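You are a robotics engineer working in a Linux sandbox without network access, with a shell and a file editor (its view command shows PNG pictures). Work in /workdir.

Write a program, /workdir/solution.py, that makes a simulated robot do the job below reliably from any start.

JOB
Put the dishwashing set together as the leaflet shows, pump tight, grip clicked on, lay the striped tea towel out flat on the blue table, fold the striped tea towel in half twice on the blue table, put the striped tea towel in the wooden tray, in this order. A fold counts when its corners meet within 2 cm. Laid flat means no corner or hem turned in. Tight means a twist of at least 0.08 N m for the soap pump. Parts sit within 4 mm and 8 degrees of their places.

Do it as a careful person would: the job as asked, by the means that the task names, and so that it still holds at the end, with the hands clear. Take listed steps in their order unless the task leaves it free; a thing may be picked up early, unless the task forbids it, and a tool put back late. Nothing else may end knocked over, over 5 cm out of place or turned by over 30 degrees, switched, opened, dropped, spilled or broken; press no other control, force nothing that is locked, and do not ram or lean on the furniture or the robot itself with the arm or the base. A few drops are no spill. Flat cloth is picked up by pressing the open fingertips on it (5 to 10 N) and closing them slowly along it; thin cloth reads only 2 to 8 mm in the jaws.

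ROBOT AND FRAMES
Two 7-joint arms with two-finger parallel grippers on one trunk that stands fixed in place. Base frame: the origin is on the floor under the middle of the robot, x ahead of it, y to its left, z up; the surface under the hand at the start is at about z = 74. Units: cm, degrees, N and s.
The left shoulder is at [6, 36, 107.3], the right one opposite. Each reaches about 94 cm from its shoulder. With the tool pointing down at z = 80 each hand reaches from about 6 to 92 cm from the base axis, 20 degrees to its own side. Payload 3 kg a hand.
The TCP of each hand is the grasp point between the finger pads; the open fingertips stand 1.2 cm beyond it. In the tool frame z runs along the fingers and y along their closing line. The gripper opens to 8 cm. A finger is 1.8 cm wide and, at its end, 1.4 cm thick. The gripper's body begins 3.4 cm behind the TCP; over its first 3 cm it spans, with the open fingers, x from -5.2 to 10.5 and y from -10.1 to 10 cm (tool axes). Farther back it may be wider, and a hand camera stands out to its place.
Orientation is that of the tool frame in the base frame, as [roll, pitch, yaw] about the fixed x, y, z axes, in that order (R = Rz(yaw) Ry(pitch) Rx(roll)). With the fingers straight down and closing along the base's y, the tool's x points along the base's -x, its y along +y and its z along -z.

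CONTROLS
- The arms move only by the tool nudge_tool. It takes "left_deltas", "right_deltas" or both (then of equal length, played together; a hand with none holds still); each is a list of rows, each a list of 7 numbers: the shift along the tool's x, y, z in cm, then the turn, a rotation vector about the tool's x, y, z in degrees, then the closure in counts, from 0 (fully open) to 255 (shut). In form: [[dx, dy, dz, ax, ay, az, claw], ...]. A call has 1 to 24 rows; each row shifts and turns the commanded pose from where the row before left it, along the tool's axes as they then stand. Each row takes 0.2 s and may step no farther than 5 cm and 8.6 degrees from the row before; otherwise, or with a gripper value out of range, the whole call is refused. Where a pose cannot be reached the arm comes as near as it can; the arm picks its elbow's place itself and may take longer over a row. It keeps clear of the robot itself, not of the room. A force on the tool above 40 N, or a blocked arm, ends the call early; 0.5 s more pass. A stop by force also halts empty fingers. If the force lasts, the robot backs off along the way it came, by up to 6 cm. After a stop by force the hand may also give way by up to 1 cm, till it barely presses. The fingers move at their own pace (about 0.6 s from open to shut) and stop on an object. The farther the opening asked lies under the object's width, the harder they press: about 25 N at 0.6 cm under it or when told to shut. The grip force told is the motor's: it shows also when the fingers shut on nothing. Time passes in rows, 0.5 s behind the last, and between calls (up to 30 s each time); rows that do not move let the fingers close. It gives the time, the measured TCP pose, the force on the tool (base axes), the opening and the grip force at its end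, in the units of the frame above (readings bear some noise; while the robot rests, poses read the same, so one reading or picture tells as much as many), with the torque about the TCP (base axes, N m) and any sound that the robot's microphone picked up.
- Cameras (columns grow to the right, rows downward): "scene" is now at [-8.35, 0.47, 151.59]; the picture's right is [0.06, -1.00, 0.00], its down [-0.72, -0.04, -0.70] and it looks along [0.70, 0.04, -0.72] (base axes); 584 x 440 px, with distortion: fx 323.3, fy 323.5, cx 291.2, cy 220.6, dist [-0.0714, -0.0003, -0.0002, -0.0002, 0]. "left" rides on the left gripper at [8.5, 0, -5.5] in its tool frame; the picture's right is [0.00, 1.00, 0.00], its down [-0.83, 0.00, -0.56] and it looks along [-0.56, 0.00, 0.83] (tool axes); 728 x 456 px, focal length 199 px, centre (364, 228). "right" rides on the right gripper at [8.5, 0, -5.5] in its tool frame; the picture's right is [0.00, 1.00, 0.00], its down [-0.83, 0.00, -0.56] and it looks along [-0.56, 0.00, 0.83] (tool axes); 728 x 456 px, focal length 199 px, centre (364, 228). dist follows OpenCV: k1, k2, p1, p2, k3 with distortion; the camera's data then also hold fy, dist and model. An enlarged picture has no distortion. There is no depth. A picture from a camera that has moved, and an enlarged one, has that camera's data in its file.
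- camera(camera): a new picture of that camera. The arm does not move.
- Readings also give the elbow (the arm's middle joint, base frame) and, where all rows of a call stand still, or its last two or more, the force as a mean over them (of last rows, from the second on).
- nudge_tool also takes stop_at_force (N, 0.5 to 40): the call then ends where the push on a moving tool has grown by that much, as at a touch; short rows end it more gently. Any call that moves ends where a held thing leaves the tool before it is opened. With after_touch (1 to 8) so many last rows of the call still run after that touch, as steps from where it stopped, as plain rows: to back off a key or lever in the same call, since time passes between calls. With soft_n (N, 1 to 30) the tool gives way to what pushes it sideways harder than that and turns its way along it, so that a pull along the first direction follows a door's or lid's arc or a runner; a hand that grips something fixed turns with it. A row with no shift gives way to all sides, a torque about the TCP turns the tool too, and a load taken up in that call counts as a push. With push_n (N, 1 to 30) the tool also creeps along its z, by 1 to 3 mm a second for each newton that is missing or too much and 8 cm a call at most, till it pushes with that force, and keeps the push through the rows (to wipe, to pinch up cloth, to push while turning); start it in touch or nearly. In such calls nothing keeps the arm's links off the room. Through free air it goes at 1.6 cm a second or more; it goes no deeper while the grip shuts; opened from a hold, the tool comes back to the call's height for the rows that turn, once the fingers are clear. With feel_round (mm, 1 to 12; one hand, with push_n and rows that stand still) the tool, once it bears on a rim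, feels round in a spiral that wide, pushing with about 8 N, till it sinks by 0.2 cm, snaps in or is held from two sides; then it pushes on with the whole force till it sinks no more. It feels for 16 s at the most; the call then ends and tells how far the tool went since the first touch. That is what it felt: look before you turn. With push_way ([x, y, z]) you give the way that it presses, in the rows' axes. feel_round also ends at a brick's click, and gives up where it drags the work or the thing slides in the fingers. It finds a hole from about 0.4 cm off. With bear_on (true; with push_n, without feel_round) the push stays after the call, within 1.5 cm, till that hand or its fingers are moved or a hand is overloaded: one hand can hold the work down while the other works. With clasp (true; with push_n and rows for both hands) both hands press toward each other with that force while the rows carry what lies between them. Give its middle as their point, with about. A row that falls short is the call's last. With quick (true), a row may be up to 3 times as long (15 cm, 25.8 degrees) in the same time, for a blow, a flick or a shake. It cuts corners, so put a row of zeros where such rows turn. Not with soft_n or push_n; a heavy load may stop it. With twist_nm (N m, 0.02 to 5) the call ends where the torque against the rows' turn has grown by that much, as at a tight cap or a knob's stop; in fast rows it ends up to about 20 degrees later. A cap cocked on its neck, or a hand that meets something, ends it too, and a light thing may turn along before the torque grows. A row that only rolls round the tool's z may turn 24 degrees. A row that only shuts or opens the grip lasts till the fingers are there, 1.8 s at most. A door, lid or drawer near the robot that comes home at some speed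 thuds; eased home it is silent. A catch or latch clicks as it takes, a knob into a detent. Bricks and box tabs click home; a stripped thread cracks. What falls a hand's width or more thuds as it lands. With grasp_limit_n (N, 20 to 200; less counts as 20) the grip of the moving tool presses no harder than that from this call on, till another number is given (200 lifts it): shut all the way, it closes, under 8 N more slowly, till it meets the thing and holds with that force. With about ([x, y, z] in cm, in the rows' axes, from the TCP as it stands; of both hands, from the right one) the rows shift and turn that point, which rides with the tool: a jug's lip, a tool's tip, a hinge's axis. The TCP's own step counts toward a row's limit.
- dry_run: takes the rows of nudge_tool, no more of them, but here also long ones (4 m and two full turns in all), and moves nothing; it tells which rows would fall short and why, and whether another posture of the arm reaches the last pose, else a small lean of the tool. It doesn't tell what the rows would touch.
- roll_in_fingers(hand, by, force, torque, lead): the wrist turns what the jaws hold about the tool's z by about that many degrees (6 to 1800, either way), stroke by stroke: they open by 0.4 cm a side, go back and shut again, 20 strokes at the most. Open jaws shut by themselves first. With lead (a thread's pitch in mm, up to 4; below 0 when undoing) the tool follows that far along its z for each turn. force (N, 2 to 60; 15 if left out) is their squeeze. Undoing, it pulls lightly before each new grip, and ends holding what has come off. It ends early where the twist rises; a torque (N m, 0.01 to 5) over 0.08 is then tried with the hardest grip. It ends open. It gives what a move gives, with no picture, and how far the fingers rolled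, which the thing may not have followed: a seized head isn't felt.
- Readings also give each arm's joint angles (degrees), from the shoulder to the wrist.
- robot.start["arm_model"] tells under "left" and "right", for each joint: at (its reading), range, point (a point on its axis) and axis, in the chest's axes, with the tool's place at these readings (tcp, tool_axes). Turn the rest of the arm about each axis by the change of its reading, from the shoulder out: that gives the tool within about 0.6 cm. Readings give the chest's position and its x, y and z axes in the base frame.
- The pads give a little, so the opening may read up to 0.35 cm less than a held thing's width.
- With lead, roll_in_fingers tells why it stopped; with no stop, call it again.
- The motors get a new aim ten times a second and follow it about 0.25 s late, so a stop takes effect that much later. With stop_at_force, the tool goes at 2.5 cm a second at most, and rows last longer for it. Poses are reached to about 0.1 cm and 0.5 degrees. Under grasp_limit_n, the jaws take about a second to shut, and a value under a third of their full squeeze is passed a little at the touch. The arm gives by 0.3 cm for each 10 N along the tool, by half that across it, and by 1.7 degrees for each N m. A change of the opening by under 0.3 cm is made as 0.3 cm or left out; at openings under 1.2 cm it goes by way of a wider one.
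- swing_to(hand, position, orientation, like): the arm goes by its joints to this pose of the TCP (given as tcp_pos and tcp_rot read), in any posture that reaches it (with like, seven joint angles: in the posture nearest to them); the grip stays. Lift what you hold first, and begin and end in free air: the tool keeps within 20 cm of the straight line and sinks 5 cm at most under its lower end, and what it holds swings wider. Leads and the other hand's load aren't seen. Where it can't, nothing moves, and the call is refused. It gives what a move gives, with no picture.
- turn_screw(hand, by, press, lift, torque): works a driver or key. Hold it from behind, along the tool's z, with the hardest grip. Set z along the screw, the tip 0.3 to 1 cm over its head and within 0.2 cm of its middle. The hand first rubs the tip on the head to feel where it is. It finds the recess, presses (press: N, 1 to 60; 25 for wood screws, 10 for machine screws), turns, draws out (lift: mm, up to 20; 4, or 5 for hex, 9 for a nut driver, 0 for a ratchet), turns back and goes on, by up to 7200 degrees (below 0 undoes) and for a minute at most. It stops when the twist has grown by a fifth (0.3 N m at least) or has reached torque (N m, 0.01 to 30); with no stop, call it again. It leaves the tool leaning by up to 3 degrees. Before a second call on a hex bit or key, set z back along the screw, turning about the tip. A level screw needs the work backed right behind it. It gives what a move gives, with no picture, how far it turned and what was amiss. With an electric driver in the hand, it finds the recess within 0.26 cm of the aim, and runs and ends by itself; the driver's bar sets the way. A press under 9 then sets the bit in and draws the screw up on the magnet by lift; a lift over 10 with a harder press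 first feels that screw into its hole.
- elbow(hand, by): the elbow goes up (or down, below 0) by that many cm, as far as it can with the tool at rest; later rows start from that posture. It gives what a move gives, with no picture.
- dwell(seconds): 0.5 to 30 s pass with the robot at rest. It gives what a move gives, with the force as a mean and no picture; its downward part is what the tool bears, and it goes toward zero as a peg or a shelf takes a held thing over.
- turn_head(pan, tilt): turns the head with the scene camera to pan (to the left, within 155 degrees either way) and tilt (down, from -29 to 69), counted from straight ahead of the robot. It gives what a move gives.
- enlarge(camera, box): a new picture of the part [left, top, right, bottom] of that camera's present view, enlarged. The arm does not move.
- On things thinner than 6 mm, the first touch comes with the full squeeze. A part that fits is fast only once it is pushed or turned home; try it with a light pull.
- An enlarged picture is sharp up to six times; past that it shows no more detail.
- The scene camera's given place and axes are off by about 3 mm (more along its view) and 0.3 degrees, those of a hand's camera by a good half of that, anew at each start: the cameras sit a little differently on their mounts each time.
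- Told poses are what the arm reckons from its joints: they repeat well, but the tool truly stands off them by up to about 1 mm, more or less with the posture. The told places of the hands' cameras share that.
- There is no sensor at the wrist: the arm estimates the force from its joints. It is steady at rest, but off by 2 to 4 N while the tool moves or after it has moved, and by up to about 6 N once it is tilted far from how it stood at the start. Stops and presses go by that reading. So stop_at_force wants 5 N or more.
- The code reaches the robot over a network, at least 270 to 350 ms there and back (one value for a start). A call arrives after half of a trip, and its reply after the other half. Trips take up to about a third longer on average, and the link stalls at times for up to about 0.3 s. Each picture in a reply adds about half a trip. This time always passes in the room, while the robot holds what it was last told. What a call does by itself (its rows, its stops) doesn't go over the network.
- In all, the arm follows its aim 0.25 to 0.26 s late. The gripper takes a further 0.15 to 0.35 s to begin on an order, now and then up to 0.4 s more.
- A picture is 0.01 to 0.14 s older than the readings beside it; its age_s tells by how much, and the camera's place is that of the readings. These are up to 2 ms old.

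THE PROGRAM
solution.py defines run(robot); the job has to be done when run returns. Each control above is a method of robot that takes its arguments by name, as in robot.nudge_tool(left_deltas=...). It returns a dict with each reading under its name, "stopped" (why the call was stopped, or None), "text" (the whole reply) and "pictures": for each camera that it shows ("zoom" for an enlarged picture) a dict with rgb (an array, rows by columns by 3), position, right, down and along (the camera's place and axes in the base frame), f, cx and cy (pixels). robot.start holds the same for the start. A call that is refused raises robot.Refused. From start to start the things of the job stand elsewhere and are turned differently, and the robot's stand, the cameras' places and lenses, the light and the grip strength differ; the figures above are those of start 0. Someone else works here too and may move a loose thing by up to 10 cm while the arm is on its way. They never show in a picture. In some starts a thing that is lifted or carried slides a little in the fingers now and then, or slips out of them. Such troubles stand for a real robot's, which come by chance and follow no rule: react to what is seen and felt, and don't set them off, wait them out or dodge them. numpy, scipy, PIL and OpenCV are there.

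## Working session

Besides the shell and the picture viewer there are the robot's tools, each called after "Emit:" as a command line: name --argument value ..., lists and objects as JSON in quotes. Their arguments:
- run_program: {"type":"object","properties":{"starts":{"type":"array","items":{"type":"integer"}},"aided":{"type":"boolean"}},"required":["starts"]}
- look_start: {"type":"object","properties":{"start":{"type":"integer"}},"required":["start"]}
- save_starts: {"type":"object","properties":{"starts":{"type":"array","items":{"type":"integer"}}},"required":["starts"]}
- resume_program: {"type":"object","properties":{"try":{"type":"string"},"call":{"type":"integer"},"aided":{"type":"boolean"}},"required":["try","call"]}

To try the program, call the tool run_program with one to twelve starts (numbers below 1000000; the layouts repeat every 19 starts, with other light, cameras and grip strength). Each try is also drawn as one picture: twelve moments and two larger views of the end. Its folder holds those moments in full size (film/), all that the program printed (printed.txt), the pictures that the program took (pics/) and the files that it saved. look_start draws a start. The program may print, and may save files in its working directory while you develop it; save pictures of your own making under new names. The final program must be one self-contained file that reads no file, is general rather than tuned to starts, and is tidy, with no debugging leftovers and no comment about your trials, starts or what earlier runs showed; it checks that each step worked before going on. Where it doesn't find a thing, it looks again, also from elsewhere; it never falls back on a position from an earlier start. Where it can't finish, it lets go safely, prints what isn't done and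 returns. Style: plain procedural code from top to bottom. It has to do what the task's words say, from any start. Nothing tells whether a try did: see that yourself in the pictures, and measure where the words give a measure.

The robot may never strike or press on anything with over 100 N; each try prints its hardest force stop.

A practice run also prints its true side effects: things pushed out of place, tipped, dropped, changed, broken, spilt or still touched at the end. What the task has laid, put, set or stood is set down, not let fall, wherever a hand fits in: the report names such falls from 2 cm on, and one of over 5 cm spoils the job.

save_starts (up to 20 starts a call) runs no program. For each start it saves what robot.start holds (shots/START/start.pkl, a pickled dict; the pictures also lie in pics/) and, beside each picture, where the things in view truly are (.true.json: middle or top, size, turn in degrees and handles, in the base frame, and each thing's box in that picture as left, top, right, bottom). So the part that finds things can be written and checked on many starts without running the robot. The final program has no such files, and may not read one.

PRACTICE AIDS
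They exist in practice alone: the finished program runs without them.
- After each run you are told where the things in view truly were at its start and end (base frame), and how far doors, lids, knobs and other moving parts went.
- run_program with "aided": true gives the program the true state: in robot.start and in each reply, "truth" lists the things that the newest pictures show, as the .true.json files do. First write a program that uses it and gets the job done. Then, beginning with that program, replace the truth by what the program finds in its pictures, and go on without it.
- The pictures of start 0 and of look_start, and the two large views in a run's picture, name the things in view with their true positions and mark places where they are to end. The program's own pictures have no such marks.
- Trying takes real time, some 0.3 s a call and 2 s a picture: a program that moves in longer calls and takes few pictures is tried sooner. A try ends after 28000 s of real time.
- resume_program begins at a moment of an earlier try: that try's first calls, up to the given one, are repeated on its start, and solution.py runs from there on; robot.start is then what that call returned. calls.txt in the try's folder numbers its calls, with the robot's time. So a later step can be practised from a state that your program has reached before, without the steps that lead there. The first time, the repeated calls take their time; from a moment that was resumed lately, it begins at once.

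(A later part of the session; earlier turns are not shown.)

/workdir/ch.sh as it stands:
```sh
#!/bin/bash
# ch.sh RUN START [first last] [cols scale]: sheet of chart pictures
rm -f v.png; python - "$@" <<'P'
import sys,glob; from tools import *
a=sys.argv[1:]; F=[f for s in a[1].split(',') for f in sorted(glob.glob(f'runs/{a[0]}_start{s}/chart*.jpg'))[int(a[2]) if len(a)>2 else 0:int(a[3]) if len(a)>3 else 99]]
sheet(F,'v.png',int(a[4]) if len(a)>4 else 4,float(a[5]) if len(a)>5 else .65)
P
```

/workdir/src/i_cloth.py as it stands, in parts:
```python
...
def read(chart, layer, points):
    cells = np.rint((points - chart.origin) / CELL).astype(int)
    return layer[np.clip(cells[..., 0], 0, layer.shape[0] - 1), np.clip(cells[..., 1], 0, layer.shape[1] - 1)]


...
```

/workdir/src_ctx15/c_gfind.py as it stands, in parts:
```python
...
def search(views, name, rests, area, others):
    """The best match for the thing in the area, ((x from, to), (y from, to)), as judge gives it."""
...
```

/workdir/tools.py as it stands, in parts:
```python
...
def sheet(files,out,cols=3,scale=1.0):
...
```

```bash
cd /workdir; cat > tl.py <<'E'
import sys,re,glob
for s in sys.argv[2:]:
    o=[]
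    L=open(f'runs/{sys.argv[1]}_start{s}/log.txt').read().split('>> do_towel',1)[1].split('\n')
    P=''
    for l in L[1:]:
        w=l.split()
        if len(w)<2: continue
        k=w[1]
        if k=='REAL' and 'P [' in l: P=max(map(float,l.split('P [')[1].split(']')[0].split()))
        if k=='chart':
            a=float(w[4]); D=float(w[-1]) if w[-2]=='D' else -1
            o.append(f"{w[2]}({w[4]})"+('[P%.1f]'%P if prev=='F1' and P else '[D%.1f]'%D if prev in('F2','TRAY') else '')); prev=''
        elif k=='>>' and w[2] in('open_out','fold_across','fold_along','put_in_tray'):
            prev={'open_out':'O','fold_across':'F1','fold_along':'F2','put_in_tray':'TRAY'}[w[2]]; o.append(prev+'@%d'%float(w[0]))
        elif k=='>>': prev=globals().get('prev','')
        elif k=='TENT': o.append('T'+w[2])
        elif k=='tip': o.append('t'+w[-1][-2:].replace('00','99'))
        elif k=='pinch': o.append('p'+'/'.join(x for x in w[2:4] if x[0]!='['))
        elif k=='span': o.append('S'+w[2])
        elif k=='covers': o.append('COV'+w[2])
        elif k=='ridge' and w[2]=='2': o.append('R'+w[3])
        elif k=='SETBACK': o.append('!!'+'_'.join(w[3:8]))
        elif k=='!' and '40 N' in l: o.append('40N')
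        elif k=='DONE': o.append('DONE\n  ')
    print(s,' '.join(o).replace('0.','.').replace('1.@','10.@'))
E
sed -i "s/.replace('0.','.').replace('1.@','10.@')/.replace('(0.','(.').replace('p0.','p.').replace('\/0.','\/.').replace('R0.','R.')/" tl.py; python tl.py 068 0 1 3 4 5 8 9 10 12 13 14 16 | cut -c1-1500
```

```text
0 #0(.21) O@181 t48 p.73 #1(.31) t62 p1.43 S37.7 COV0.13 #2(.43) t36 p.35 S45.1 COV0.46 #3(.47) t99 p.55 S46.9 COV0.62 #4(.44) t60 p.48 S49.5 #5(.56) t99 p.62 S44.6 COV0.98 #6(1.04) O@495 p.29/.29 S44.1 COV1.00 #7(.99) O@569 p.29/.26 S43.8 COV1.00 #8(1.06) F1@646 p.26/.26 #9(.52)[P0.9] T7.4 F2@729 p.48 R.44 #10(.27)[D3.3] O@802 t96 p.4 #11(.28) !!left_hand_cannot_get_at #12(.15) O@878 t92 p.33 #13(.20) !!left_hand_cannot_get_at #14(.15) O@950 t63 p.77 #15(.25) !!left_hand_cannot_get_at #16(.15) O@1028 t81 p.48 #17(.20) !!left_hand_cannot_get_at #18(.19) O@1103 t50 p.26 #19(.32) t41 p.37 S23.5
1 #0(.23) O@173 t56 p.59 !!towel_slipped_or_was_held #1(.22) O@211 t56 p1.0 #2(.46) t99 p.0 p.0 p.0 !!fingers_got_no_good_hold #3(.44) O@319 t99 p.0 p.04 p.0 !!fingers_got_no_good_hold #4(.45) O@387 t99 p.0 p.0 p.0 !!fingers_got_no_good_hold #5(.45) O@457 t99 p.0 p.0 p.0 !!fingers_got_no_good_hold #6(.45) O@525 t99 p.0 p.0 p.0 !!fingers_got_no_good_hold #7(.45) O@595 t99 p.0 p.0 p.0 !!fingers_got_no_good_hold #8(.45) O@661 t99 p.0 p.0 p.0 !!fingers_got_no_good_hold #9(.45) O@728 t99 p.0 p.04 p.26 #10(.38) t53 p.59 S45.8 COV0.63 #11(.56) t99 p.22 S43.3 COV0.75 #12(.69) t99 p.3 S52.1 #13(.58) t99 p.26 S42.5 COV0.32 #14(.41) t37 p.26 S37.8 COV0.36 #15(.40) t46 p.33 S33.0 #16(.37) t38 p.74 S31.0 #17(.36) t30 !!left_hand_fell_short #18(.40) O@1181 t99 p.22 #19(.32) t32 p.3 S48.7 #20(.53) t97 p.3 S43.8 COV1.00 #21(1.05) F1@1330 p.26/.26 #22(.52)[P1.7] T6.2 F2@1408 p.78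 R.59 #23(.27)[D1.1] TRAY@1489 p.26
3 #0(.23)[D26.2] O@171 t37 p.82 #1(.30) t83 p.36 S29.3 #2(.41) t04 p1.15 S32.8 #3(.59) t54 p.23 S50.5 #4(.57) t78 p.18 S43.8 COV0.97 #5(.81) O@422 t97 p.28 #6(.34) t74 p.84 S44.6 COV0.76 #7(.62) t92 p.28 S50.2 #8(.45) t99 p.49 !!towel_slipped_or_was_held #9(.45) O@606 t93 p.32 #10(.46) t63 p.0 p.8 S53.1 #11(.44) t99 p.0 p.26 S44.2 COV0.33 #12(.43) t99 p.25 S51.3 #13(.47) t84 p.45 S43.4 COV1.00 #14(1.04) O@870 p.26/.33 S39.9 COV1.00 #15(1.05) F1@940 p.26/.79 #16(.53)[P0.6] T5.0 F2@1022 p.79 R.25 R.25 R.25 !!fingers_did_not_get_both #17(.40)[D30.5] O@1131 t99 p.4 #18(.47) t99 p.3 S52.7 #19(.25) t96 p.29 S43.1 COV0.25 #20(.35) t97 p.53 S52.3 #21(.31) t31
4 #0(.18) O@174 t32 p.81 #1(.37) t53 p.27 S43.7 COV0.63 #2(.49) t99 p.0 p.27 S44.0 COV1.00 #3(.45) O@346 t99 p.27 #4(.41) t33 p.62 S35.6 #5(.70) t14 p.54 S43.9 COV0.59 #6(.48) t12 p.0 p.0 p.0 !!fingers_got_no_good_hold #7(.55) O@540 t97 p.62 #8(.39) t34 p.73 S45.0 COV0.37 #9(.49) t18 p.3 S42.0 COV1.00 #10(.10) O@690 t96 p.27 #11(.48) t06 p.11 p.86 S43.5 COV0.68 #12(.60) t14 p.76 S38.6 COV0.49 #13(.49) t29 p.62 S39.6 COV0.56 #14(.61) t26 p.24 S44.9 COV0.52 #15(.45) t37 p.3 S43.3 COV0.55 #16(.55) t31 p.32 S44.4 COV0.53 #17(.48) t20 p.86 S41.9 COV0.30 #18(.42) t13 p.19 S40.6 COV0.38 #19(.40) t99 p.27 !!towel_did_not_open_out #20(.42) O@1183 t39 p.54 #21(.36) t22 p.24 S33.7
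5 #0(.20) O@151 t92 p.0 p.31 #1(.46) t38 p.28 S42.2 COV0.56 #2(.52) t96 p.29 S43.6 COV0.96 40N #3(.47) O@304 t94 p.29 #4(.46) t36 p.34 S46.7 COV0.56 #5(.52) t94 p.0 p.24 S45.1 COV0.40 #6(.43) t96 p.6 S53.1 #7(.40) t99 p.56 S42.9 COV1.00 #8(.97) O@566 p.63/.0 p.28 S44.0 COV1.00 #9(.98) O@654 40N p.21/.25 !!towel_slipped_or_was_held #10(.23) O@725 t52 p1.19 #11(.22) !!left_hand_cannot_get_at #12(.18) O@793 t87 p.64 #13(.22) !!left_hand_cannot_get_at #14(.18) O@865 t43 p.42 #15(.38) t88 p.43 S37.5 COV0.55 #16(.58) t99 p.66 S48.2 #17(.55) t91 p.28 S53.8 #18(.59) t36 p.22 S37.6 COV0.21 #19(.28) t61 p.35 S41.2 COV0.20 #20(.25) t46 p.0 p.0 p.16 !!towel_slipped_or_was_held #21(.27) O@1236 t54
8 #0(.21) O@162 t41 p.71 #1(.47) t99 p.49 S45.4 COV0.16 #2(.39) t97 p.31 S24.8 !!left_hand_fell_short #3(.35) O@353 t50 p.42 #4(.23) !!left_hand_cannot_get_at #5(.20) O@426 t71 p.78 #6(.29) t89 p.26 S43.4 COV0.29 #7(.41) t46 p.44 S44.7 COV0.52 #8(.60) t23 p1.51 S44.0 COV0.52 #9(.50) t88 p.49 S43.1 COV0.32 #10(.44) t43 p.7 !!towel_slipped_or_was_held #11(.19) O@728 t38 p.39 #12(.22) !!left_hand_cannot_get_at #13(.21) O@804 t74 p.48 #14(.37) t17 p.48 S44.5 COV0.26 #15(.45) t40 p.49 S37.1 COV1.00 40N #16(.41) O@950 t97 40N p.65 #17(.64) t92 p.48 S51.1 #18(.40) t96 40N p.27 S43.2 COV0.24 #19(.39) t86 p.51 S52.1 #20(.42) t99 p.19
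9 #0(.25) O@157 t82 p.25 #1(.46) t54 p.35 S46.5 COV0.55 #2(.52) t93 p.25 S42.3 COV0.91 40N !!towel_was_not_seen !!towel_was_not_seen !!towel_was_not_seen !!towel_was_not_seen !!towel_was_not_seen !!towel_was_not_seen !!towel_was_not_seen !!towel_was_not_seen !!towel_was_not_seen !!towel_was_not_seen !!towel_was_not_seen !!towel_was_not_seen !!towel_was_not_seen !!towel_was_not_seen !!towel_was_not_seen !!towel_was_not_seen !!towel_was_not_seen !!towel_was_not_seen !!towel_was_not_seen !!towel_was_not_seen DONE
   !!towel_was_not_seen !!towel_was_not_seen !!towel_was_not_seen !!towel_was_not_seen !!towel_was_not_seen !!towel_was_not_seen !!towel_was_not_seen !!towel_was_not_seen !!towel_was_not_seen !!towel_was_not_seen !!towel_was_not_seen !!towel_was_not_seen !!towel_was_not_seen !!towel_was_not_seen !!towel_was_not_seen !!towel_was_not_seen !!towel_was_not_seen !!towel_was_not_seen !!towel_was_not_seen !!towel_was_not_seen DONE
   !!towel_was_not_seen !!towel_was_not_seen !!towel_was_not_seen !!towel_was_not_seen !!towel_was_not_seen !!towel_was_not_seen !!towel_was_not_seen !!towel_was_not_seen !!towel_was_not_seen !!towel_was_not_seen !!towel_was_not_seen !!towel_was_not_seen !!towel_was_not_seen !!towel_was_not_seen !!towel_was_not_seen !!towel_was_not_seen !!towel_was_not_seen !!towel_was_not_seen !!towel_was_not_seen !!towel_was_not_seen DONE
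   !!towel_was_not_seen !!towel_was_not_seen !!towel_was_not_seen !!towel_was_not_seen !!towel_was_not_seen !!towel_was_not_seen !!towel_was_not_seen !!towel_was_not_seen !!towel_was_not_seen !!towel_was_not_seen !!towel_was_not_seen !!towel_was_not_seen !!towel_was_not_seen
10 #0(.22) O@154 t56 p.56 #1(.36) t99 p.24 S48.5 #2(.60) t99 p.63 S44.9 COV0.90 40N #3(.59) O@296 t99 p.59 #4(.47) t99 p.7 S50.4 #5(.53) t99 p.24 S43.0 COV0.42 #6(.41) t99 p.17 S52.6 #7(.51) t96 p.0 p.77 S42.5 COV0.31 #8(.40) t99 p.63 S50.9 #9(.35) t43 p.24 S45.7 COV0.34 #10(.39) t97 p.7 S42.6 COV0.84 #11(.60) t96 p.56 S51.5 #12(.41) t97 p.28 !!towel_did_not_open_out #13(.41) O@770 t97 p.53 #14(.36) t99 p.35 S52.8 #15(.51) t97 p.32 !!towel_slipped_or_was_held #16(.27) O@914 t94 p.28 #17(.39) t85 p.59 S44.6 COV0.31 #18(.40) t94 p.28 S42.8 COV0.03 #19(.28) t88 p.32 S39.2 COV0.40 #20(.51) t78 p.66 S51.5 #21(.54) t99 p.7 S45.6 COV0.39
12 #0(.20) O@141 t77 p.49 #1(.40) t74 p.38 S44.9 COV0.70 #2(.60) t99 p.28 S52.3 #3(.43) t99 p.28 S41.7 COV0.32 #4(.40) t19 p.32 S43.7 COV0.22 #5(.42) t99 p.24 S43.2 COV0.33 #6(.45) t94 p.38 S44.0 COV0.26 #7(.42) t56 p.35 !!towel_slipped_or_was_held #8(.28) O@542 t91 p.53 #9(.34) t74 p.28 S44.0 COV0.81 #10(.65) t71 p.42 S44.8 COV0.24 #11(.42) t96 p.32 S44.0 COV1.00 #12(1.03) O@729 40N p.28/.32 S43.6 COV1.00 #13(1.00) O@806 40N 40N 40N p.0/.63 40N p.32 S44.0 COV1.00 #14(.99) O@891 p.53/.63 S43.7 COV0.97 #15(1.01) O@967 40N p.1/.32 40N 40N 40N 40N 40N p.24 S43.8 COV0.98 #16(1.01) O@1059 t99 p.28 #17(.47) t97 p.59 S52.6 #18(.46) t94 p.32 S43.5 COV1.00 #19(1.01) O@1206 40N 40N p.42/.32 !!towel_slipped_or_was_held #20(.27) O@1275 t50 p.35 #21(.43) t99
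13 #0(.22) O@166 t88 p.78 #1(.44) t58 p.33 S49.9 #2(.50) t99 p.45 !!towel_slipped_or_was_held #3(.31) O@312 t97 p.36 #4(.37) t62 p.57 S48.7 #5(.46) t99 p.72 S39.7 COV1.00 #6(1.04) F1@463 p.66/.78 !!left_hand_fell_short #7(.53)[P1.1] T5.0 F2@561 p.78 R.27 R.3 #8(.27)[D1.9] TRAY@657 p.45 #9(.26)[D1.8] DONE
   #10(.24) O@720 t55 p.69 #11(.33) t99 p.6 S31.2 #12(.39) t79 p.33 S41.3 COV1.00 #13(1.01) O@879 p.36/.57 S42.2 COV1.00 #14(1.01) O@951 p.6/.57 S42.0 COV1.00 #15(1.02) O@1022 p.39/.54 S42.0 COV1.00 #16(1.02) O@1091 p.63/.39 S41.9 COV1.00 #17(1.02) O@1159 t99 p.72 #18(.50) t97 p.63 S52.0 #19(.31) t97 p.57 S43.3 COV1.00 #20(1.04) F1@1305 p.27/.3 !!left_hand_fell_short #21(.53)[P0.7] T6.2 F2@1410 p.9 R.45 #22(.27)[D2.0] TRAY@1489 p.36 #23(.25)[D1.4] DONE
   #24(.23) O@1556 t97
14 #0(.19) O@171 t34 p.66 #1(.49) t83 p.18 S46.2 COV0.53 #2(.55) t97 p.22 S43.8 COV1.00 #3(1.04) O@329 t97 p.24 #4(.50) t68 p.26 S46.2 COV0.64 #5(.56) t99 p.26 S43.3 COV0.41 #6(.41) t97 p.21 S45.1 COV0.02 #7(.36) t83 p.83 S42.3 COV0.12 #8(.31) t79 p.27 S46.0 COV0.01 #9(.27) t48 p.61 S42.8 COV0.00 #10(.32) t28 p.34 S47.6 #11(.53) t29 p.77 S45.6 COV0.44 #12(.48) t30 p.45 !!towel_did_not_open_out #13(.47) O@797 t49 p.29 #14(.48) t99 p.26 S48.6 #15(.26) t99 p.0 p.19 S43.6 COV1.00 #16(1.04) O@964 p.22/.22 S26.9 #17(.62) t97 p.22 S39.5 COV0.63 #18(.64) t37 40N p.0 40N p.0 p.0 !!fingers_got_no_good_hold #19(.66) O@1134 t45 p.4 #20(.34) t97 p.61 S36.8 COV0.51 #21(.39) t84 p.26 S42.6
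16 #0(.20) O@169 t58 p.0 p.32 #1(.44) t75 p.5 !!towel_slipped_or_was_held #2(.32) O@282 t47 p.45 #3(.42) t75 p.46 S39.9 COV0.43 #4(.46) t97 p.29 S44.6 COV0.42 #5(.39) t82 p.5 S41.2 COV0.96 #6(.60) O@487 t79 p.29 #7(.48) t61 p.29 S51.5 #8(.55) t97 p.51 S42.9 COV0.42 #9(.43) t34 p.24 S37.1 COV0.51 #10(.44) t96 p.61 S52.0 #11(.57) t58 p.37 S42.9 COV0.98 #12(1.00) O@784 p.22/.22 S43.9 COV1.00 #13(.94) O@856 40N 40N p.26/.5 S43.7 COV1.00 #14(.94) O@928 40N p.46/.29 S43.7 COV1.00 #15(.94) O@1001 40N 40N p.18/.29 !!towel_slipped_or_was_held #16(.88) O@1054 t89 40N 40N p.3 #17(.40) t53 p.5 S44.5 COV0.54 #18(.49) t99 p.29 S42.4 COV0.71 #19(.65) t65 p.37 S52.3 #20(.56) t95 p.18 S43.1 COV0.38
```

```bash
cd /workdir; ./ch.sh 068 10 0 20 5 .55
```

```text
(no output)
```

View /workdir/v.png

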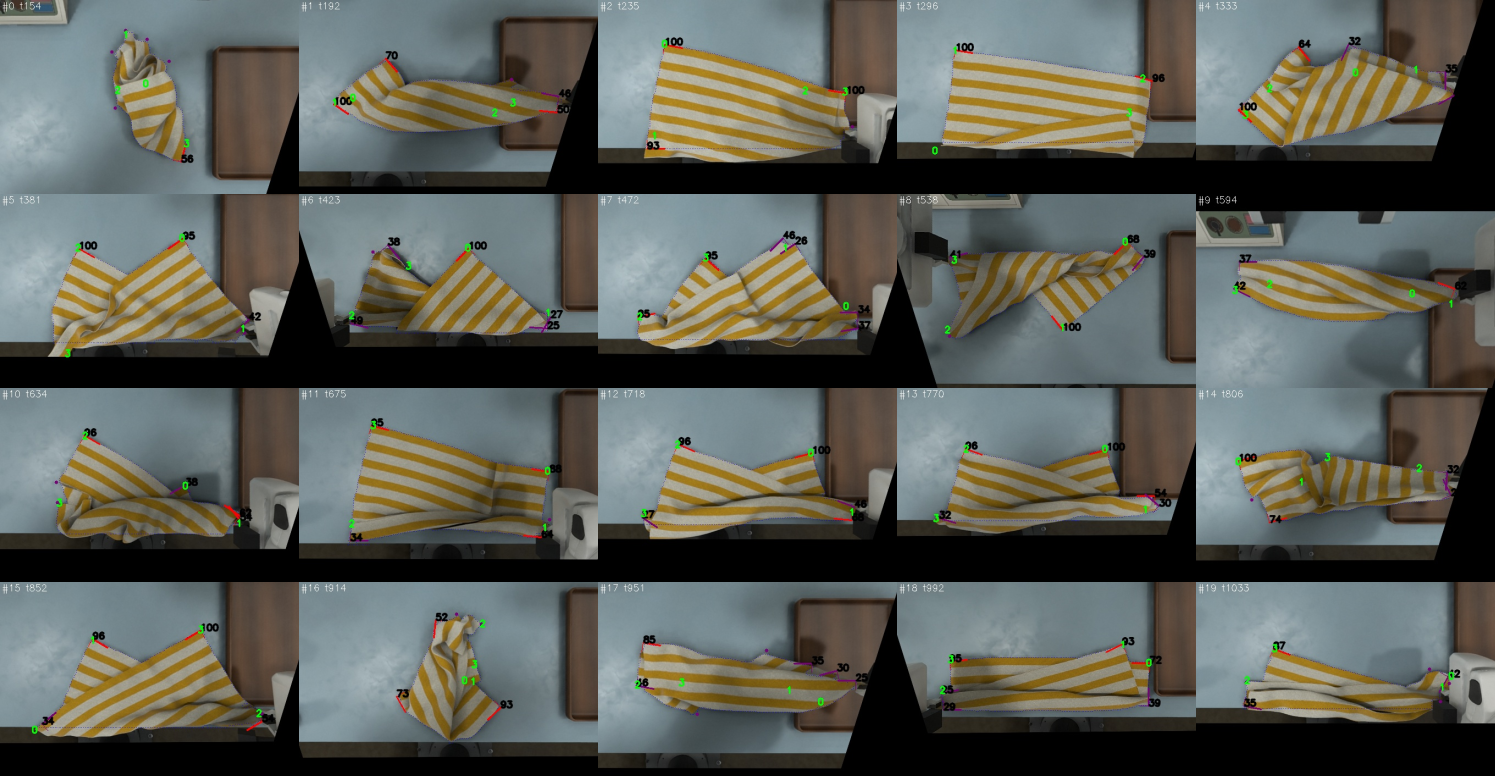

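```bash
cd /workdir && grep -n "edge_run\|leads_to" src_ctx15/*.py | head; python - <<'E'
import re
s=open('src_ctx15/i_cloth.py').read()
for n in('edge_run','leads_to'):
    print(re.search(r'^def %s\(.*?(?=\n\n\n|\Z)'%n,s,re.S|re.M).group(0))
E
for s in 0 3 5 12 13 14 16; do echo == $s; grep -A1 -E "chart #[0-9]+ area (0.9|1\.)" runs/068_start$s/log.txt | grep -v '^--' | sed 's/open.*//; s/  */ /g; s/chart //; s/area //' | paste - - | cut -c1-175; done
```

```text
src_ctx15/i_cloth.py:83:def edge_run(chart, tip):
src_ctx15/i_cloth.py:92:def leads_to(chart, tip, place):
src_ctx15/i_cloth.py:96:            and edge_run(chart, tip) > LENGTH / 2)
src_ctx15/j_spread.py:293:             and leads_to(chart, left, right.place) and leads_to(chart, right, left.place)]
src_ctx15/j_spread.py:316:                      key=lambda tip: -np.linalg.norm(tip.place - held) - 8 * tip.score - 50 * leads_to(chart, tip, held))
def edge_run(chart, tip):
    """How far from the corner its long edge lies on top: so far its outermost stripe goes on unbroken."""
    steps = np.arange(1.5, LENGTH, 0.5)
    slope, bend = patch(np.arange(-0.25, 0.26, 0.02), np.arange(-0.012, 0.0121, 0.001)).T[..., None]
    points = tip.place + steps[:, None] * tip.long + (0.9 + slope * steps + bend * steps ** 2)[..., None] * tip.short
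    same = read(chart, chart.yellow if tip.yellow else chart.cloth & ~chart.yellow, points)
    return 1.5 + 0.5 * np.cumprod(same[:, 1:] | same[:, :-1], axis=1).sum(1).max()
def leads_to(chart, tip, place):
    """Whether the tip is a corner whose long edge lies on top and runs to the place."""
    offset = place - tip.place
    return (tip.score > CORNER_LIKE and LENGTH - 11 < np.linalg.norm(offset) < LENGTH + 2 and unit(offset) @ tip.long > 0.85
            and edge_run(chart, tip) > LENGTH / 2)
== 0
 495.8 #6 1.04 [42.3 27.0 74.1] [73.8 22.9 74.2] [68.2 -20.9 76.2] [37.7 -17.5 72.9] 	 495.8 flat [0.2 0.1 0.1 0.0] 30.3 29.6
 569.1 #7 0.99 [41.6 25.6 74.1] [73.5 25.4 74.2] [72.5 -20.4 74.1] [48.6 -17.7 74.1] 	 569.1 flat [0.2 0.0 0.3 0.4] 24.6 28.4
 646.0 #8 1.06 [73.4 27.0 74.1] [41.8 24.4 74.1] [44.5 -20.1 74.1] [75.7 -18.3 74.1] 	 646.0 flat [0.2 0.2 0.7 0.2] 45.2 31.9
== 3
 870.5 #14 1.04 [79.8 16.2 74.1] [48.4 16.2 74.6] [47.9 -28.5 74.1] [77.6 -26.6 74.1] 	 870.5 flat [1.7 0.5 0.2 0.4] 44.2 31.0
 940.9 #15 1.05 [48.3 15.2 74.1] [80.0 15.4 74.1] [80.2 -29.6 74.2] [49.0 -29.3 75.3] 	 940.9 flat [0.4 0.6 0.3 0.3] 45.4 32.0
== 5
 566.2 #8 0.97 [66.5 -24.7 74.1] [38.7 -24.2 74.1] [38.7 20.7 74.1] [66.0 20.3 74.1] 	 566.2 flat [0.5 0.2 0.1 0.7] 45.2 29.6
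 654.8 #9 0.98 [66.6 -25.0 74.1] [38.8 -23.9 74.1] [39.5 20.5 74.2] [66.8 20.4 74.1] 	 654.8 flat [0.2 0.4 0.5 0.3] 45.2 29.8
== 12
 729.1 #12 1.03 [37.4 -39.1 74.1] [68.9 -40.2 74.1] [69.1 4.7 74.2] [38.6 5.8 74.1] 	 729.1 flat [0.6 0.1 0.4 0.2] 45.4 30.6
 806.4 #13 1.00 [39.4 -39.3 74.1] [70.9 -39.4 74.1] [69.0 4.9 74.2] [39.5 5.3 74.1] 	 806.4 flat [0.5 0.4 0.4 0.0] 45.4 29.6
 891.2 #14 0.99 [39.3 -38.5 74.3] [70.8 -39.0 74.1] [69.0 5.5 74.1] [40.0 6.0 74.1] 	 891.2 flat [0.5 0.1 0.5 0.2] 45.4 29.2
 967.8 #15 1.01 [38.7 -39.2 74.3] [70.2 -39.6 74.1] [69.1 5.2 74.2] [39.3 5.4 74.1] 	 967.8 flat [0.5 0.4 0.5 0.1] 45.4 29.8
1059.0 #16 1.01 [38.9 -39.1 74.3] [70.4 -39.5 74.1] [69.1 5.4 74.2] [39.1 5.4 74.1] 	1059.0 flat [0.5 0.2 0.5 0.2] 45.4 30.2
1206.9 #19 1.01 [69.1 4.8 74.3] [38.7 5.6 74.1] [38.1 -39.0 74.1] [67.7 -37.8 74.1] 	1206.9 flat [2.1 0.0 0.4 0.4] 44.8 30.4
== 13
 463.6 #6 1.04 [79.8 -18.2 74.1] [48.5 -18.8 74.1] [48.1 26.0 74.1] [79.8 26.6 74.1] 	 463.6 flat [0.7 0.1 0.1 0.1] 45.0 31.6
 879.1 #13 1.01 [47.8 24.6 74.1] [79.1 25.8 74.1] [80.6 -18.9 74.3] [49.6 -15.8 74.1] 	 879.1 flat [0.6 0.5 0.0 0.2] 42.8 27.0
 951.6 #14 1.01 [49.4 26.0 74.1] [80.9 25.4 74.1] [79.9 -19.3 74.3] [49.0 -14.7 74.1] 	 951.6 flat [0.0 0.3 0.5 0.4] 43.4 29.0
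1022.2 #15 1.02 [49.1 26.0 74.1] [80.8 25.7 74.1] [80.4 -19.2 74.2] [49.3 -15.2 74.1] 	1022.2 flat [0.1 0.4 0.4 0.4] 43.8 31.0
1091.2 #16 1.02 [48.9 25.4 74.1] [80.5 26.0 74.1] [80.5 -19.2 74.2] [49.4 -15.3 74.1] 	1091.2 flat [0.4 0.3 0.1 0.3] 43.4 29.0
1159.9 #17 1.02 [49.1 25.7 74.1] [80.7 26.1 74.1] [80.4 -19.2 74.2] [49.4 -15.1 74.1] 	1159.9 flat [0.1 0.3 0.2 0.2] 43.4 31.0
1305.0 #20 1.04 [78.9 -19.1 74.1] [47.1 -18.9 74.1] [47.0 25.9 74.1] [78.8 25.7 74.1] 	1305.0 flat [0.1 0.2 0.2 0.3] 44.8 32.0
== 14
 329.4 #3 1.04 [59.8 26.1 74.1] [28.5 20.9 74.1] [34.2 -20.7 74.1] [65.6 -18.9 74.1] 	 329.4 flat [5.1 0.2 0.3 0.5] 42.9 7.1
 964.3 #16 1.04 [58.3 25.8 74.1] [26.9 21.7 74.1] [31.7 -20.8 74.1] [61.6 -19.1 74.8] 	 964.3 flat [4.6 0.5 0.1 1.6] 43.2 7.1
== 16
 784.9 #12 1.00 [38.5 9.7 74.1] [70.0 8.8 74.1] [69.8 -34.6 74.1] [39.1 -33.1 75.4] 	 784.9 flat [0.4 1.0 0.4 0.3] 43.8 30.6
 856.2 #13 0.94 [40.1 9.6 74.1] [67.7 9.8 74.1] [68.2 -34.2 74.1] [41.3 -33.3 75.5] 	 856.2 flat [0.4 0.7 0.3 0.3] 44.2 28.2
 928.0 #14 0.94 [39.5 8.5 74.1] [67.3 9.7 74.1] [68.1 -34.6 74.1] [40.8 -34.2 75.2] 	 928.0 flat [0.4 0.3 0.3 0.3] 43.8 28.4
1001.2 #15 0.94 [40.2 10.4 74.1] [68.0 10.3 74.1] [67.6 -33.9 74.1] [40.2 -32.8 75.1] 	1001.2 flat [0.2 0.3 0.5 0.2] 44.2 28.0
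```

```bash
cd /workdir && rm -f v.png; python - <<'E'
from tools import *
L=[(0,6),(0,7),(3,5),(3,14),(5,8),(5,9),(12,12),(12,13),(12,14),(12,15),(13,13),(13,15),(14,3),(14,16),(16,12),(16,13),(4,3),(4,10),(5,3),(8,16)]
sheet([f'runs/068_start{s}/chart{k:02d}.jpg' for s,k in L],'v.png',4,.7)
E
```

```text
(no output)
```

View /workdir/v.png

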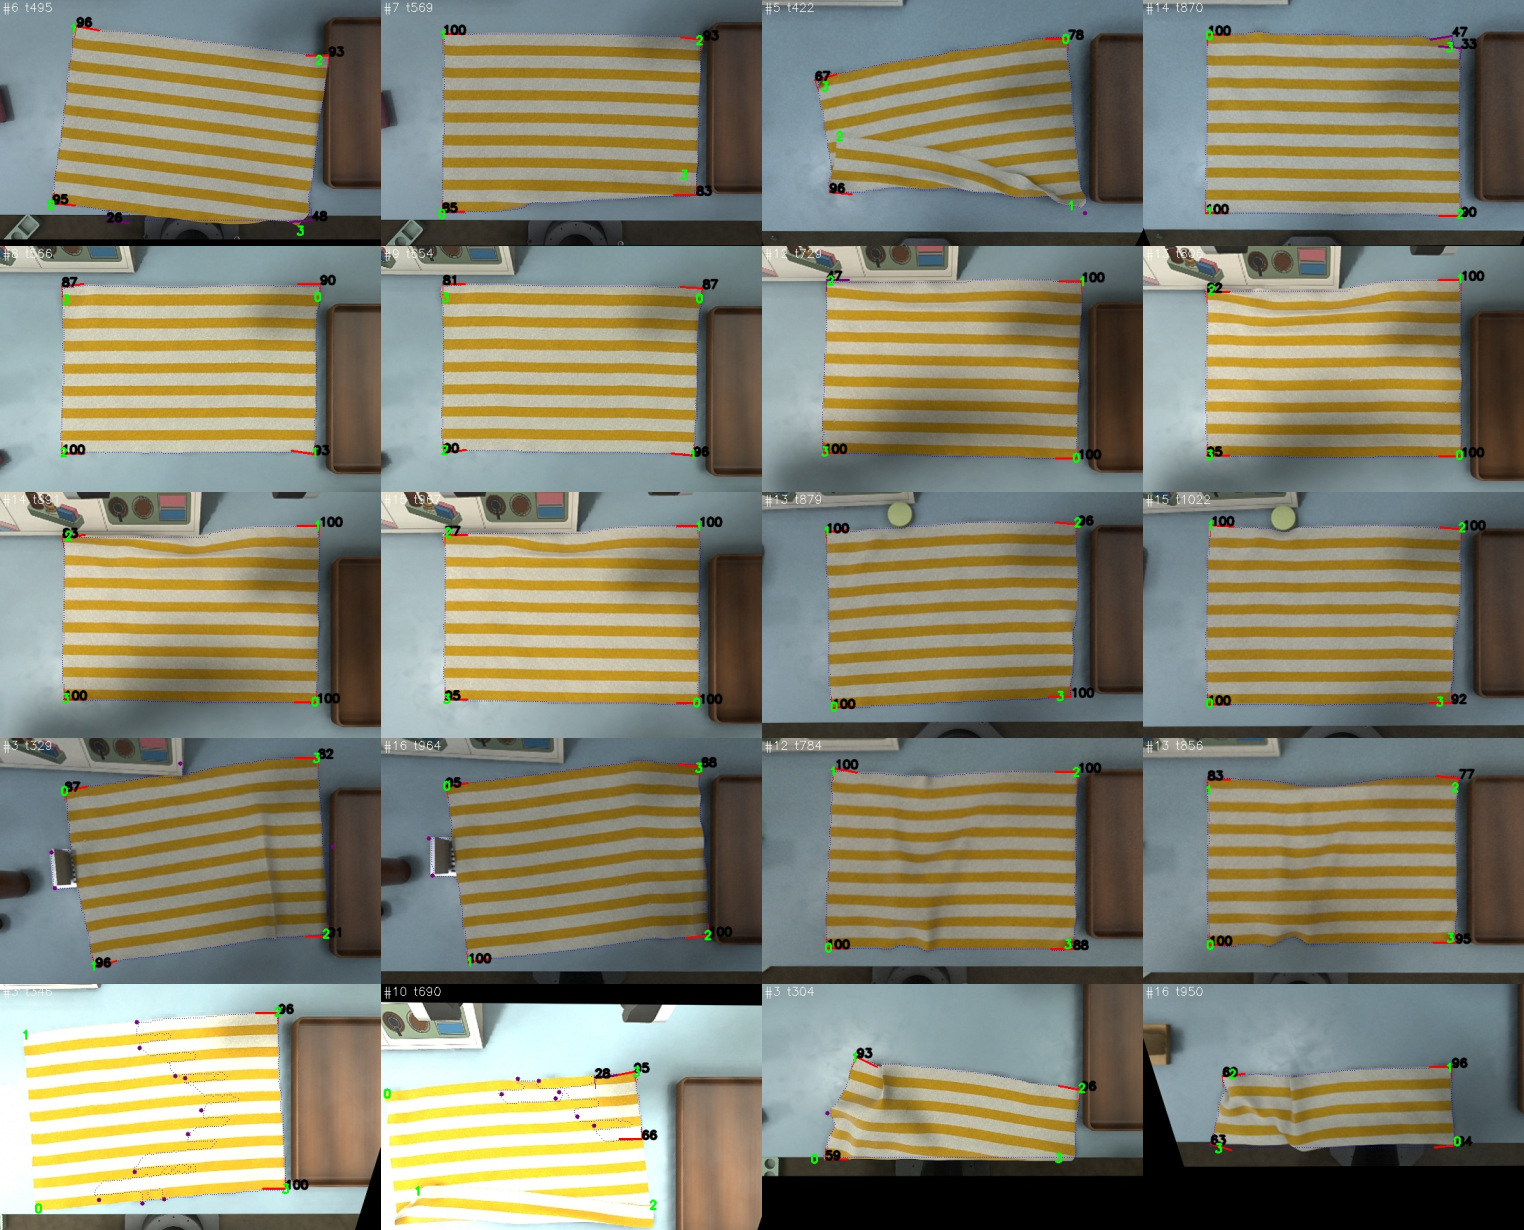

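```bash
cd /workdir && c(){ awk -v a=$2 -v b=$3 '$1>=a && $1<=b' runs/068_start$1/log.txt | grep -v REAL | sed 's/-0\.00/0/g; s/0\.00\b/0/g; s/  */ /g; s/open.*//' | cut -c1-${4:-230}; echo; }; c 5 525 700 250; c 9 235 300; c 1 262 300 200
```

```text
 528.3 laid 4 [55.2 -24.7 74.1] [36.3 -23.5 74.6] [35.8 20.9 76.4] [54.4 20.5 74.1] 
 528.3 covers 1.00
 528.3 >> spread
 532.9 ! nudge_tool ['heard: thud']
 536.0 released ('left', 'right') {} [49.5 -24.7 74.1] [30.0 -23.8 66.2] [29.2 20.6 66.3] [49.1 20.4 74.1] 
 549.9 pressed l [48.08 14.50 75.45 0.20 0 -0.20] F[-0.8, 0.4, 5.4] T[0.13, 0.23, 0.02] r [48.17 -16.39 75.41 0 -0.20 -0.10] F[-2.8, -0.4, 6.0] T[-0.16, -0.15, 0.02] [49.5 -24.7 74.1] [30.0 -23.8 66.2] [29.2 20.6 66.3] [49.2 20.4 74.1] 
 566.2 chart #8 area 0.97 [66.5 -24.7 74.1] [38.7 -24.2 74.1] [38.7 20.7 74.1] [66.0 20.3 74.1] 
 566.2 flat [0.5 0.2 0.1 0.7] 45.2 29.6
 566.2 >> 
 566.2 take right [43.3 -23.1 75.3 88.8 -0.0 -0.0] -2.5 5.0
 566.2 take left [43.3 19.9 75.3 -90.9 -0.0 -0.0] 2.5 5.0
 583.2 pressed r [43.33 -23.15 75.41 88.80 -0.10 -0.10] F[0.0, -2.2, 6.9] T[0.15, -0.13, -0.06] l [43.34 19.94 75.39 -91.00 -0.10 -0.10] F[-4.2, 0.2, 16.8] T[-0.07, 0.28, -0.13] [66.5 -24.7 74.1] [38.8 -24.2 74.1] [38.8 20.7 74.1] [66.0 20.3 74.1] 
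 585.7 pinch 0.63 0.0 [66.0 -25.1 74.1] [43.5 -24.3 74.1] [43.4 20.6 74.1] [65.9 20.4 74.1] 
 589.5 take left [43.3 19.9 75.3 -90.9 -0.0 -0.0] 2.5 5.0
 599.4 pressed l [43.31 19.93 75.41 -91.20 -0.20 0] F[1.1, 0.4, 5.1] T[0.09, 0.22, -0.06] [66.0 -25.0 74.1] [43.7 -24.3 74.1] [39.0 20.5 74.1] [65.8 20.5 74.1] 
 601.8 pinch 0.28 [66.1 -24.8 74.1] [43.7 -24.3 74.1] [43.8 20.4 74.0] [65.5 20.7 74.1] 
 611.4 span 44.0 [0.2, -3.3, 0.5] [0.5, 1.4, -0.1] [45.6 -25.6 86.4] [45.7 -25.5 110.1] [45.1 20.3 110.4] [43.5 19.0 87.6] 
 619.6 laid 4 [55.4 -25.0 74.1] [33.8 -24.6 75.3] [33.3 20.6 75.5] [55.0 20.5 74.1] 
 619.6 covers 1.00
 619.6 >> spread
 626.8 released ('left', 'right') {} [49.6 -25.0 74.1] [29.7 -23.5 66.1] [28.5 20.4 67.3] [49.7 20.4 74.1] 
 640.8 pressed l [48.06 14.56 75.40 0.30 -0.40 -0.10] F[-0.7, -0.1, 6.3] T[0.18, 0.25, 0.07] r [48.09 -16.42 75.42 -0.20 -0.10 0] F[-2.0, -2.4, 6.7] T[-0.05, 0.02, -0.15] [49.6 -25.0 74.1] [29.7 -23.6 66.1] [28.5 20.4 67.3] [49.9 20.5 74.1] 
 654.8 chart #9 area 0.98 [66.6 -25.0 74.1] [38.8 -23.9 74.1] [39.5 20.5 74.2] [66.8 20.4 74.1] 
 654.8 flat [0.2 0.4 0.5 0.3] 45.2 29.8
 654.8 >> 
 654.8 take right [43.4 -23.1 75.3 87.6 -0.0 -0.0] -2.5 5.0
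 654.8 take left [43.9 19.8 75.3 -90.5 -0.0 -0.0] 2.5 5.0
 669.7 ! nudge_tool stopped in row 4 (right hand): the force on the tool passed its limit at 40 N (the readings are from after the stop); the commande []
 673.0 pressed r [43.46 -23.06 75.39 87.60 -0.30 0.10] F[-0.9, -2.5, 10.1] T[0.13, 0.14, -0.01] l [43.86 19.73 75.42 -90.60 0.30 0] F[-0.8, 0.1, 4.0] T[0.13, 0.07, 0.02] [66.6 -25.0 74.1] [38.8 -23.9 74.1] [39.6 20.5 74.1] [66.8 20.4 74.1] 
 676.4 pinch 0.21 0.25 [66.6 -25.0 74.1] [43.8 -24.2 74.1] [44.3 20.4 74.1] [66.4 20.5 74.1] 
 686.7 SETBACK the towel slipped or was held fast: stopped in row 3 (right hand): the force on the tool changed by as much as was asked; the commanded pose now lies on the row's line, as far along as the tool got
 686.7 >> let_go
 691.5 released ('right',) {} [43.8 6.6 74.1] [42.0 13.6 74.3] [45.6 21.1 109.9] [48.5 21.7 86.9] 

 243.3 pressed l [56.80 -15.69 75.41 -100.10 -0.10 0] F[-2.8, 0.2, 7.6] T[-0.02, -0.24, -0.02] [61.4 -15.2 74.1] [41.0 -9.5 65.2] [51.1 -45.3 74.1] [47.5 -48.0 74.1] 
 245.7 pinch 0.25 [56.7 -14.4 74.1] [41.6 -9.8 64.4] [51.1 -44.9 74.1] [47.5 -47.9 74.1] 
 256.2 span 42.3 [-1.5, -5.3, 0.6] [1.0, 2.1, -0.5] [55.7 -3.5 110.2] [54.9 -9.2 88.0] [54.0 -53.5 95.3] [54.4 -46.7 103.7] 
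 265.6 laid 4 [43.9 -3.3 75.5] [65.7 -8.3 74.1] [58.7 -50.9 76.1] [49.4 -46.1 74.2] 
 265.6 covers 0.91
 265.6 >> spread
 272.5 released ('left', 'right') {} [34.3 -2.6 1.2] [20.8 -19.5 0.1] [36.9 -55.0 1.2] [41.0 -35.8 0.6] 
 285.8 pressed l [56.82 -10.38 75.38 -0.30 -11.60 0] F[-2.1, 0.2, 6.9] T[-0.04, -0.04, 0.16] r [57.09 -41.38 75.24 -0.20 0 0] F[-1.4, -0.9, 5.2] T[-0.03, -0.02, 0.12] [34.3 -2.6 1.2] [20.8 -19.5 0.1] [36.9 -55.0 1.2] [41.0 -35.8 0
 286.9 ! nudge_tool stopped in row 2 (right hand): the force on the tool passed its limit at 40 N (the readings are from after the stop); the commande []

 263.5 pinch 0.0 [48.4 2.5 74.2] [58.8 5.8 74.4] [45.7 -27.8 74.1] [48.8 -40.9 79.6] 
 266.8 take left [56.0 1.9 75.3 -45.0 -0.0 -0.0] -2.5 5.0
 274.2 pressed l [56.06 1.86 75.54 -45.00 0.20 0.60] F[-1.3, 2.6, 9.3] T[-0.35, 0.16, -0.02] [48.2 2.2 74.3] [58.5 5.5 74.1] [45.8 -27.9 74.1] [48.8 -40.8 79.6] 
 276.6 pinch 0.0 [48.4 2.3 74.4] [58.8 5.5 74.3] [45.8 -27.9 74.1] [48.8 -40.8 79.6] 
 279.9 take left [56.0 1.9 75.3 -45.0 -0.0 -0.0] -2.5 5.0
 286.6 pressed l [56.07 1.84 75.52 -45.00 -0.20 0.70] F[-1.2, 2.8, 9.1] T[-0.36, 0.1, -0.16] [48.1 2.1 74.3] [58.5 5.2 74.1] [45.8 -27.9 74.1] [48.7 -40.8 79.6] 
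 289.6 pinch 0.0 [48.3 2.2 74.4] [58.7 5.3 74.3] [45.8 -28.0 74.1] [48.7 -40.8 79.6] 
 292.7 SETBACK the fingers got no good hold of the towel
 292.7 >> let_go
 297.6 released ('right',) {} [47.9 1.9 74.1] [58.3 5.1 74.3] [46.0 -28.2 74.1] [49.0 -41.0 74.6] 
```

```bash
cd /workdir && for s in 0 8 12 14 16; do echo == $s; grep -B2 "40 N" runs/068_start$s/log.txt | grep -v '^--' | sed 's/-0\.00/0/g; s/0\.00\b/0/g; s/  */ /g; s/open.*//; s/T\[[^]]*\]//g; s/nudge_tool.*40 N/40N/' | cut -c1-150 | head -14; done
```

```text
== 0
 33.7 calibrate [0.26 0.12 -0.38] [0.004]
 53.9 ! nudge_tool ['heard: thud']
 58.1 ! 40N (the readings are from after the stop); the commande ['heard: thud']
== 8
 925.5 released ('left', 'right') {} [25.4 -15.5 56.7] [38.5 -14.1 74.9] [37.4 24.6 74.8] [24.2 27.1 56.7] 
 940.1 pressed l [42.28 14.38 75.25 0.10 0 0] F[0.5, 0.4, 6.3]  r [42.20 -16.60 75.27 -0.10 -0.20 0.10] F[-1.6, 0.6, 3.8]  [25.4 -15.5 56.7] [38.5 -14
 941.2 ! 40N (the readings are from after the stop); the commanded []
 950.2 tip [38.8 -14.6] 0.97
 957.3 take right [34.4 -13.4 75.3 90.0 -0.0 -0.0] 2.5 5.0
 967.4 ! 40N (the readings are from after the stop); the commande []
1033.3 tip [39.8 -16.6] 0.96
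1033.3 take right [35.2 -17.0 75.3 110.0 -0.0 0.0] 2.5 5.0
1043.6 ! 40N (the readings are from after the stop); the commande []
== 12
 729.1 take right [41.8 -38.3 75.3 87.7 -0.0 -0.0] -2.5 5.0
 729.1 take left [42.8 4.9 75.3 -91.9 -0.0 -0.0] 2.5 5.0
 742.5 ! 40N (the readings are from after the stop); the commande []
 806.4 take right [43.7 -38.6 75.3 90.1 -0.0 -0.0] -2.5 5.0
 806.4 take left [43.7 4.6 75.3 -90.7 -0.0 -0.0] 2.5 5.0
 820.2 ! 40N (the readings are from after the stop); the commande []
 822.3 ! 40N (the readings are from after the stop); the commande []
 824.0 ! 40N (the readings are from after the stop); the commande []
 826.5 pinch 0.0 0.63 [43.5 -39.9 74.1] [70.8 -39.4 74.1] [69.1 4.9 74.1] [44.2 5.1 74.1] 
 829.6 take right [43.7 -38.6 75.3 90.1 -0.0 -0.0] -2.5 5.0
 836.0 ! 40N (the readings are from after the stop); the commande []
 967.8 take right [42.8 -38.5 75.3 89.5 -0.0 -0.0] -2.5 5.0
 967.8 take left [43.5 4.7 75.3 -90.5 -0.0 -0.0] 2.5 5.0
 981.6 ! 40N (the readings are from after the stop); the commande []
== 14
 32.6 calibrate [0.02 0.03 0.27] [0.002]
 47.8 ! nudge_tool stopped in row 1 (left hand): the held thing left the tool; the commanded pose is now the measured one []
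 54.7 ! 40N (the readings are from after the stop); the commanded []
 66.1 ! nudge_tool stopped in row 19 (left hand): the force on the tool passed its limit at 45 N (the readings are from after the stop); the commande 
 90.1 ! nudge_tool ['heard: thud, thud']
 95.8 ! 40N (the readings are from after the stop); the commande []
1071.6 tip [43.7 32.7] 0.37
1071.6 take left [44.1 27.0 75.3 7.7 -0.0 -0.0] -2.5 5.0
1076.7 ! 40N (the readings are from after the stop); the commanded []
1082.0 pinch 0.0 [43.4 30.2 74.1] [30.2 14.1 74.1] [52.7 -16.2 76.9] [41.6 3.5 74.1] 
1085.2 take left [44.1 27.0 75.3 7.7 -0.0 -0.0] -2.5 5.0
1088.6 ! 40N (the readings are from after the stop); the commanded []
== 16
 108.4 ! nudge_tool ['heard: thud, thud']
 122.5 ! nudge_tool ['heard: thud']
 141.7 ! 40N (the readings are from after the stop); the commande []
 856.2 take right [45.0 -33.4 75.3 89.7 -0.0 -0.0] -2.5 5.0
 856.2 take left [44.2 8.6 75.3 -89.8 -0.0 -0.0] 2.5 5.0
 871.3 ! 40N (the readings are from after the stop); the commande []
 873.3 ! 40N (the readings are from after the stop); the commande []
 928.0 take right [44.9 -33.9 75.3 89.9 -0.0 -0.0] -2.5 5.0
 928.0 take left [43.7 7.8 75.3 -88.2 -0.0 -0.0] 2.5 5.0
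 943.0 ! 40N (the readings are from after the stop); the commande []
1001.2 take right [44.4 -32.5 75.3 88.1 -0.0 -0.0] -2.5 5.0
1001.2 take left [44.6 9.6 75.3 -91.3 -0.0 -0.0] 2.5 5.0
1014.9 ! 40N (the readings are from after the stop); the commande []
1016.8 ! 40N (the readings are from after the stop); the commande []
```

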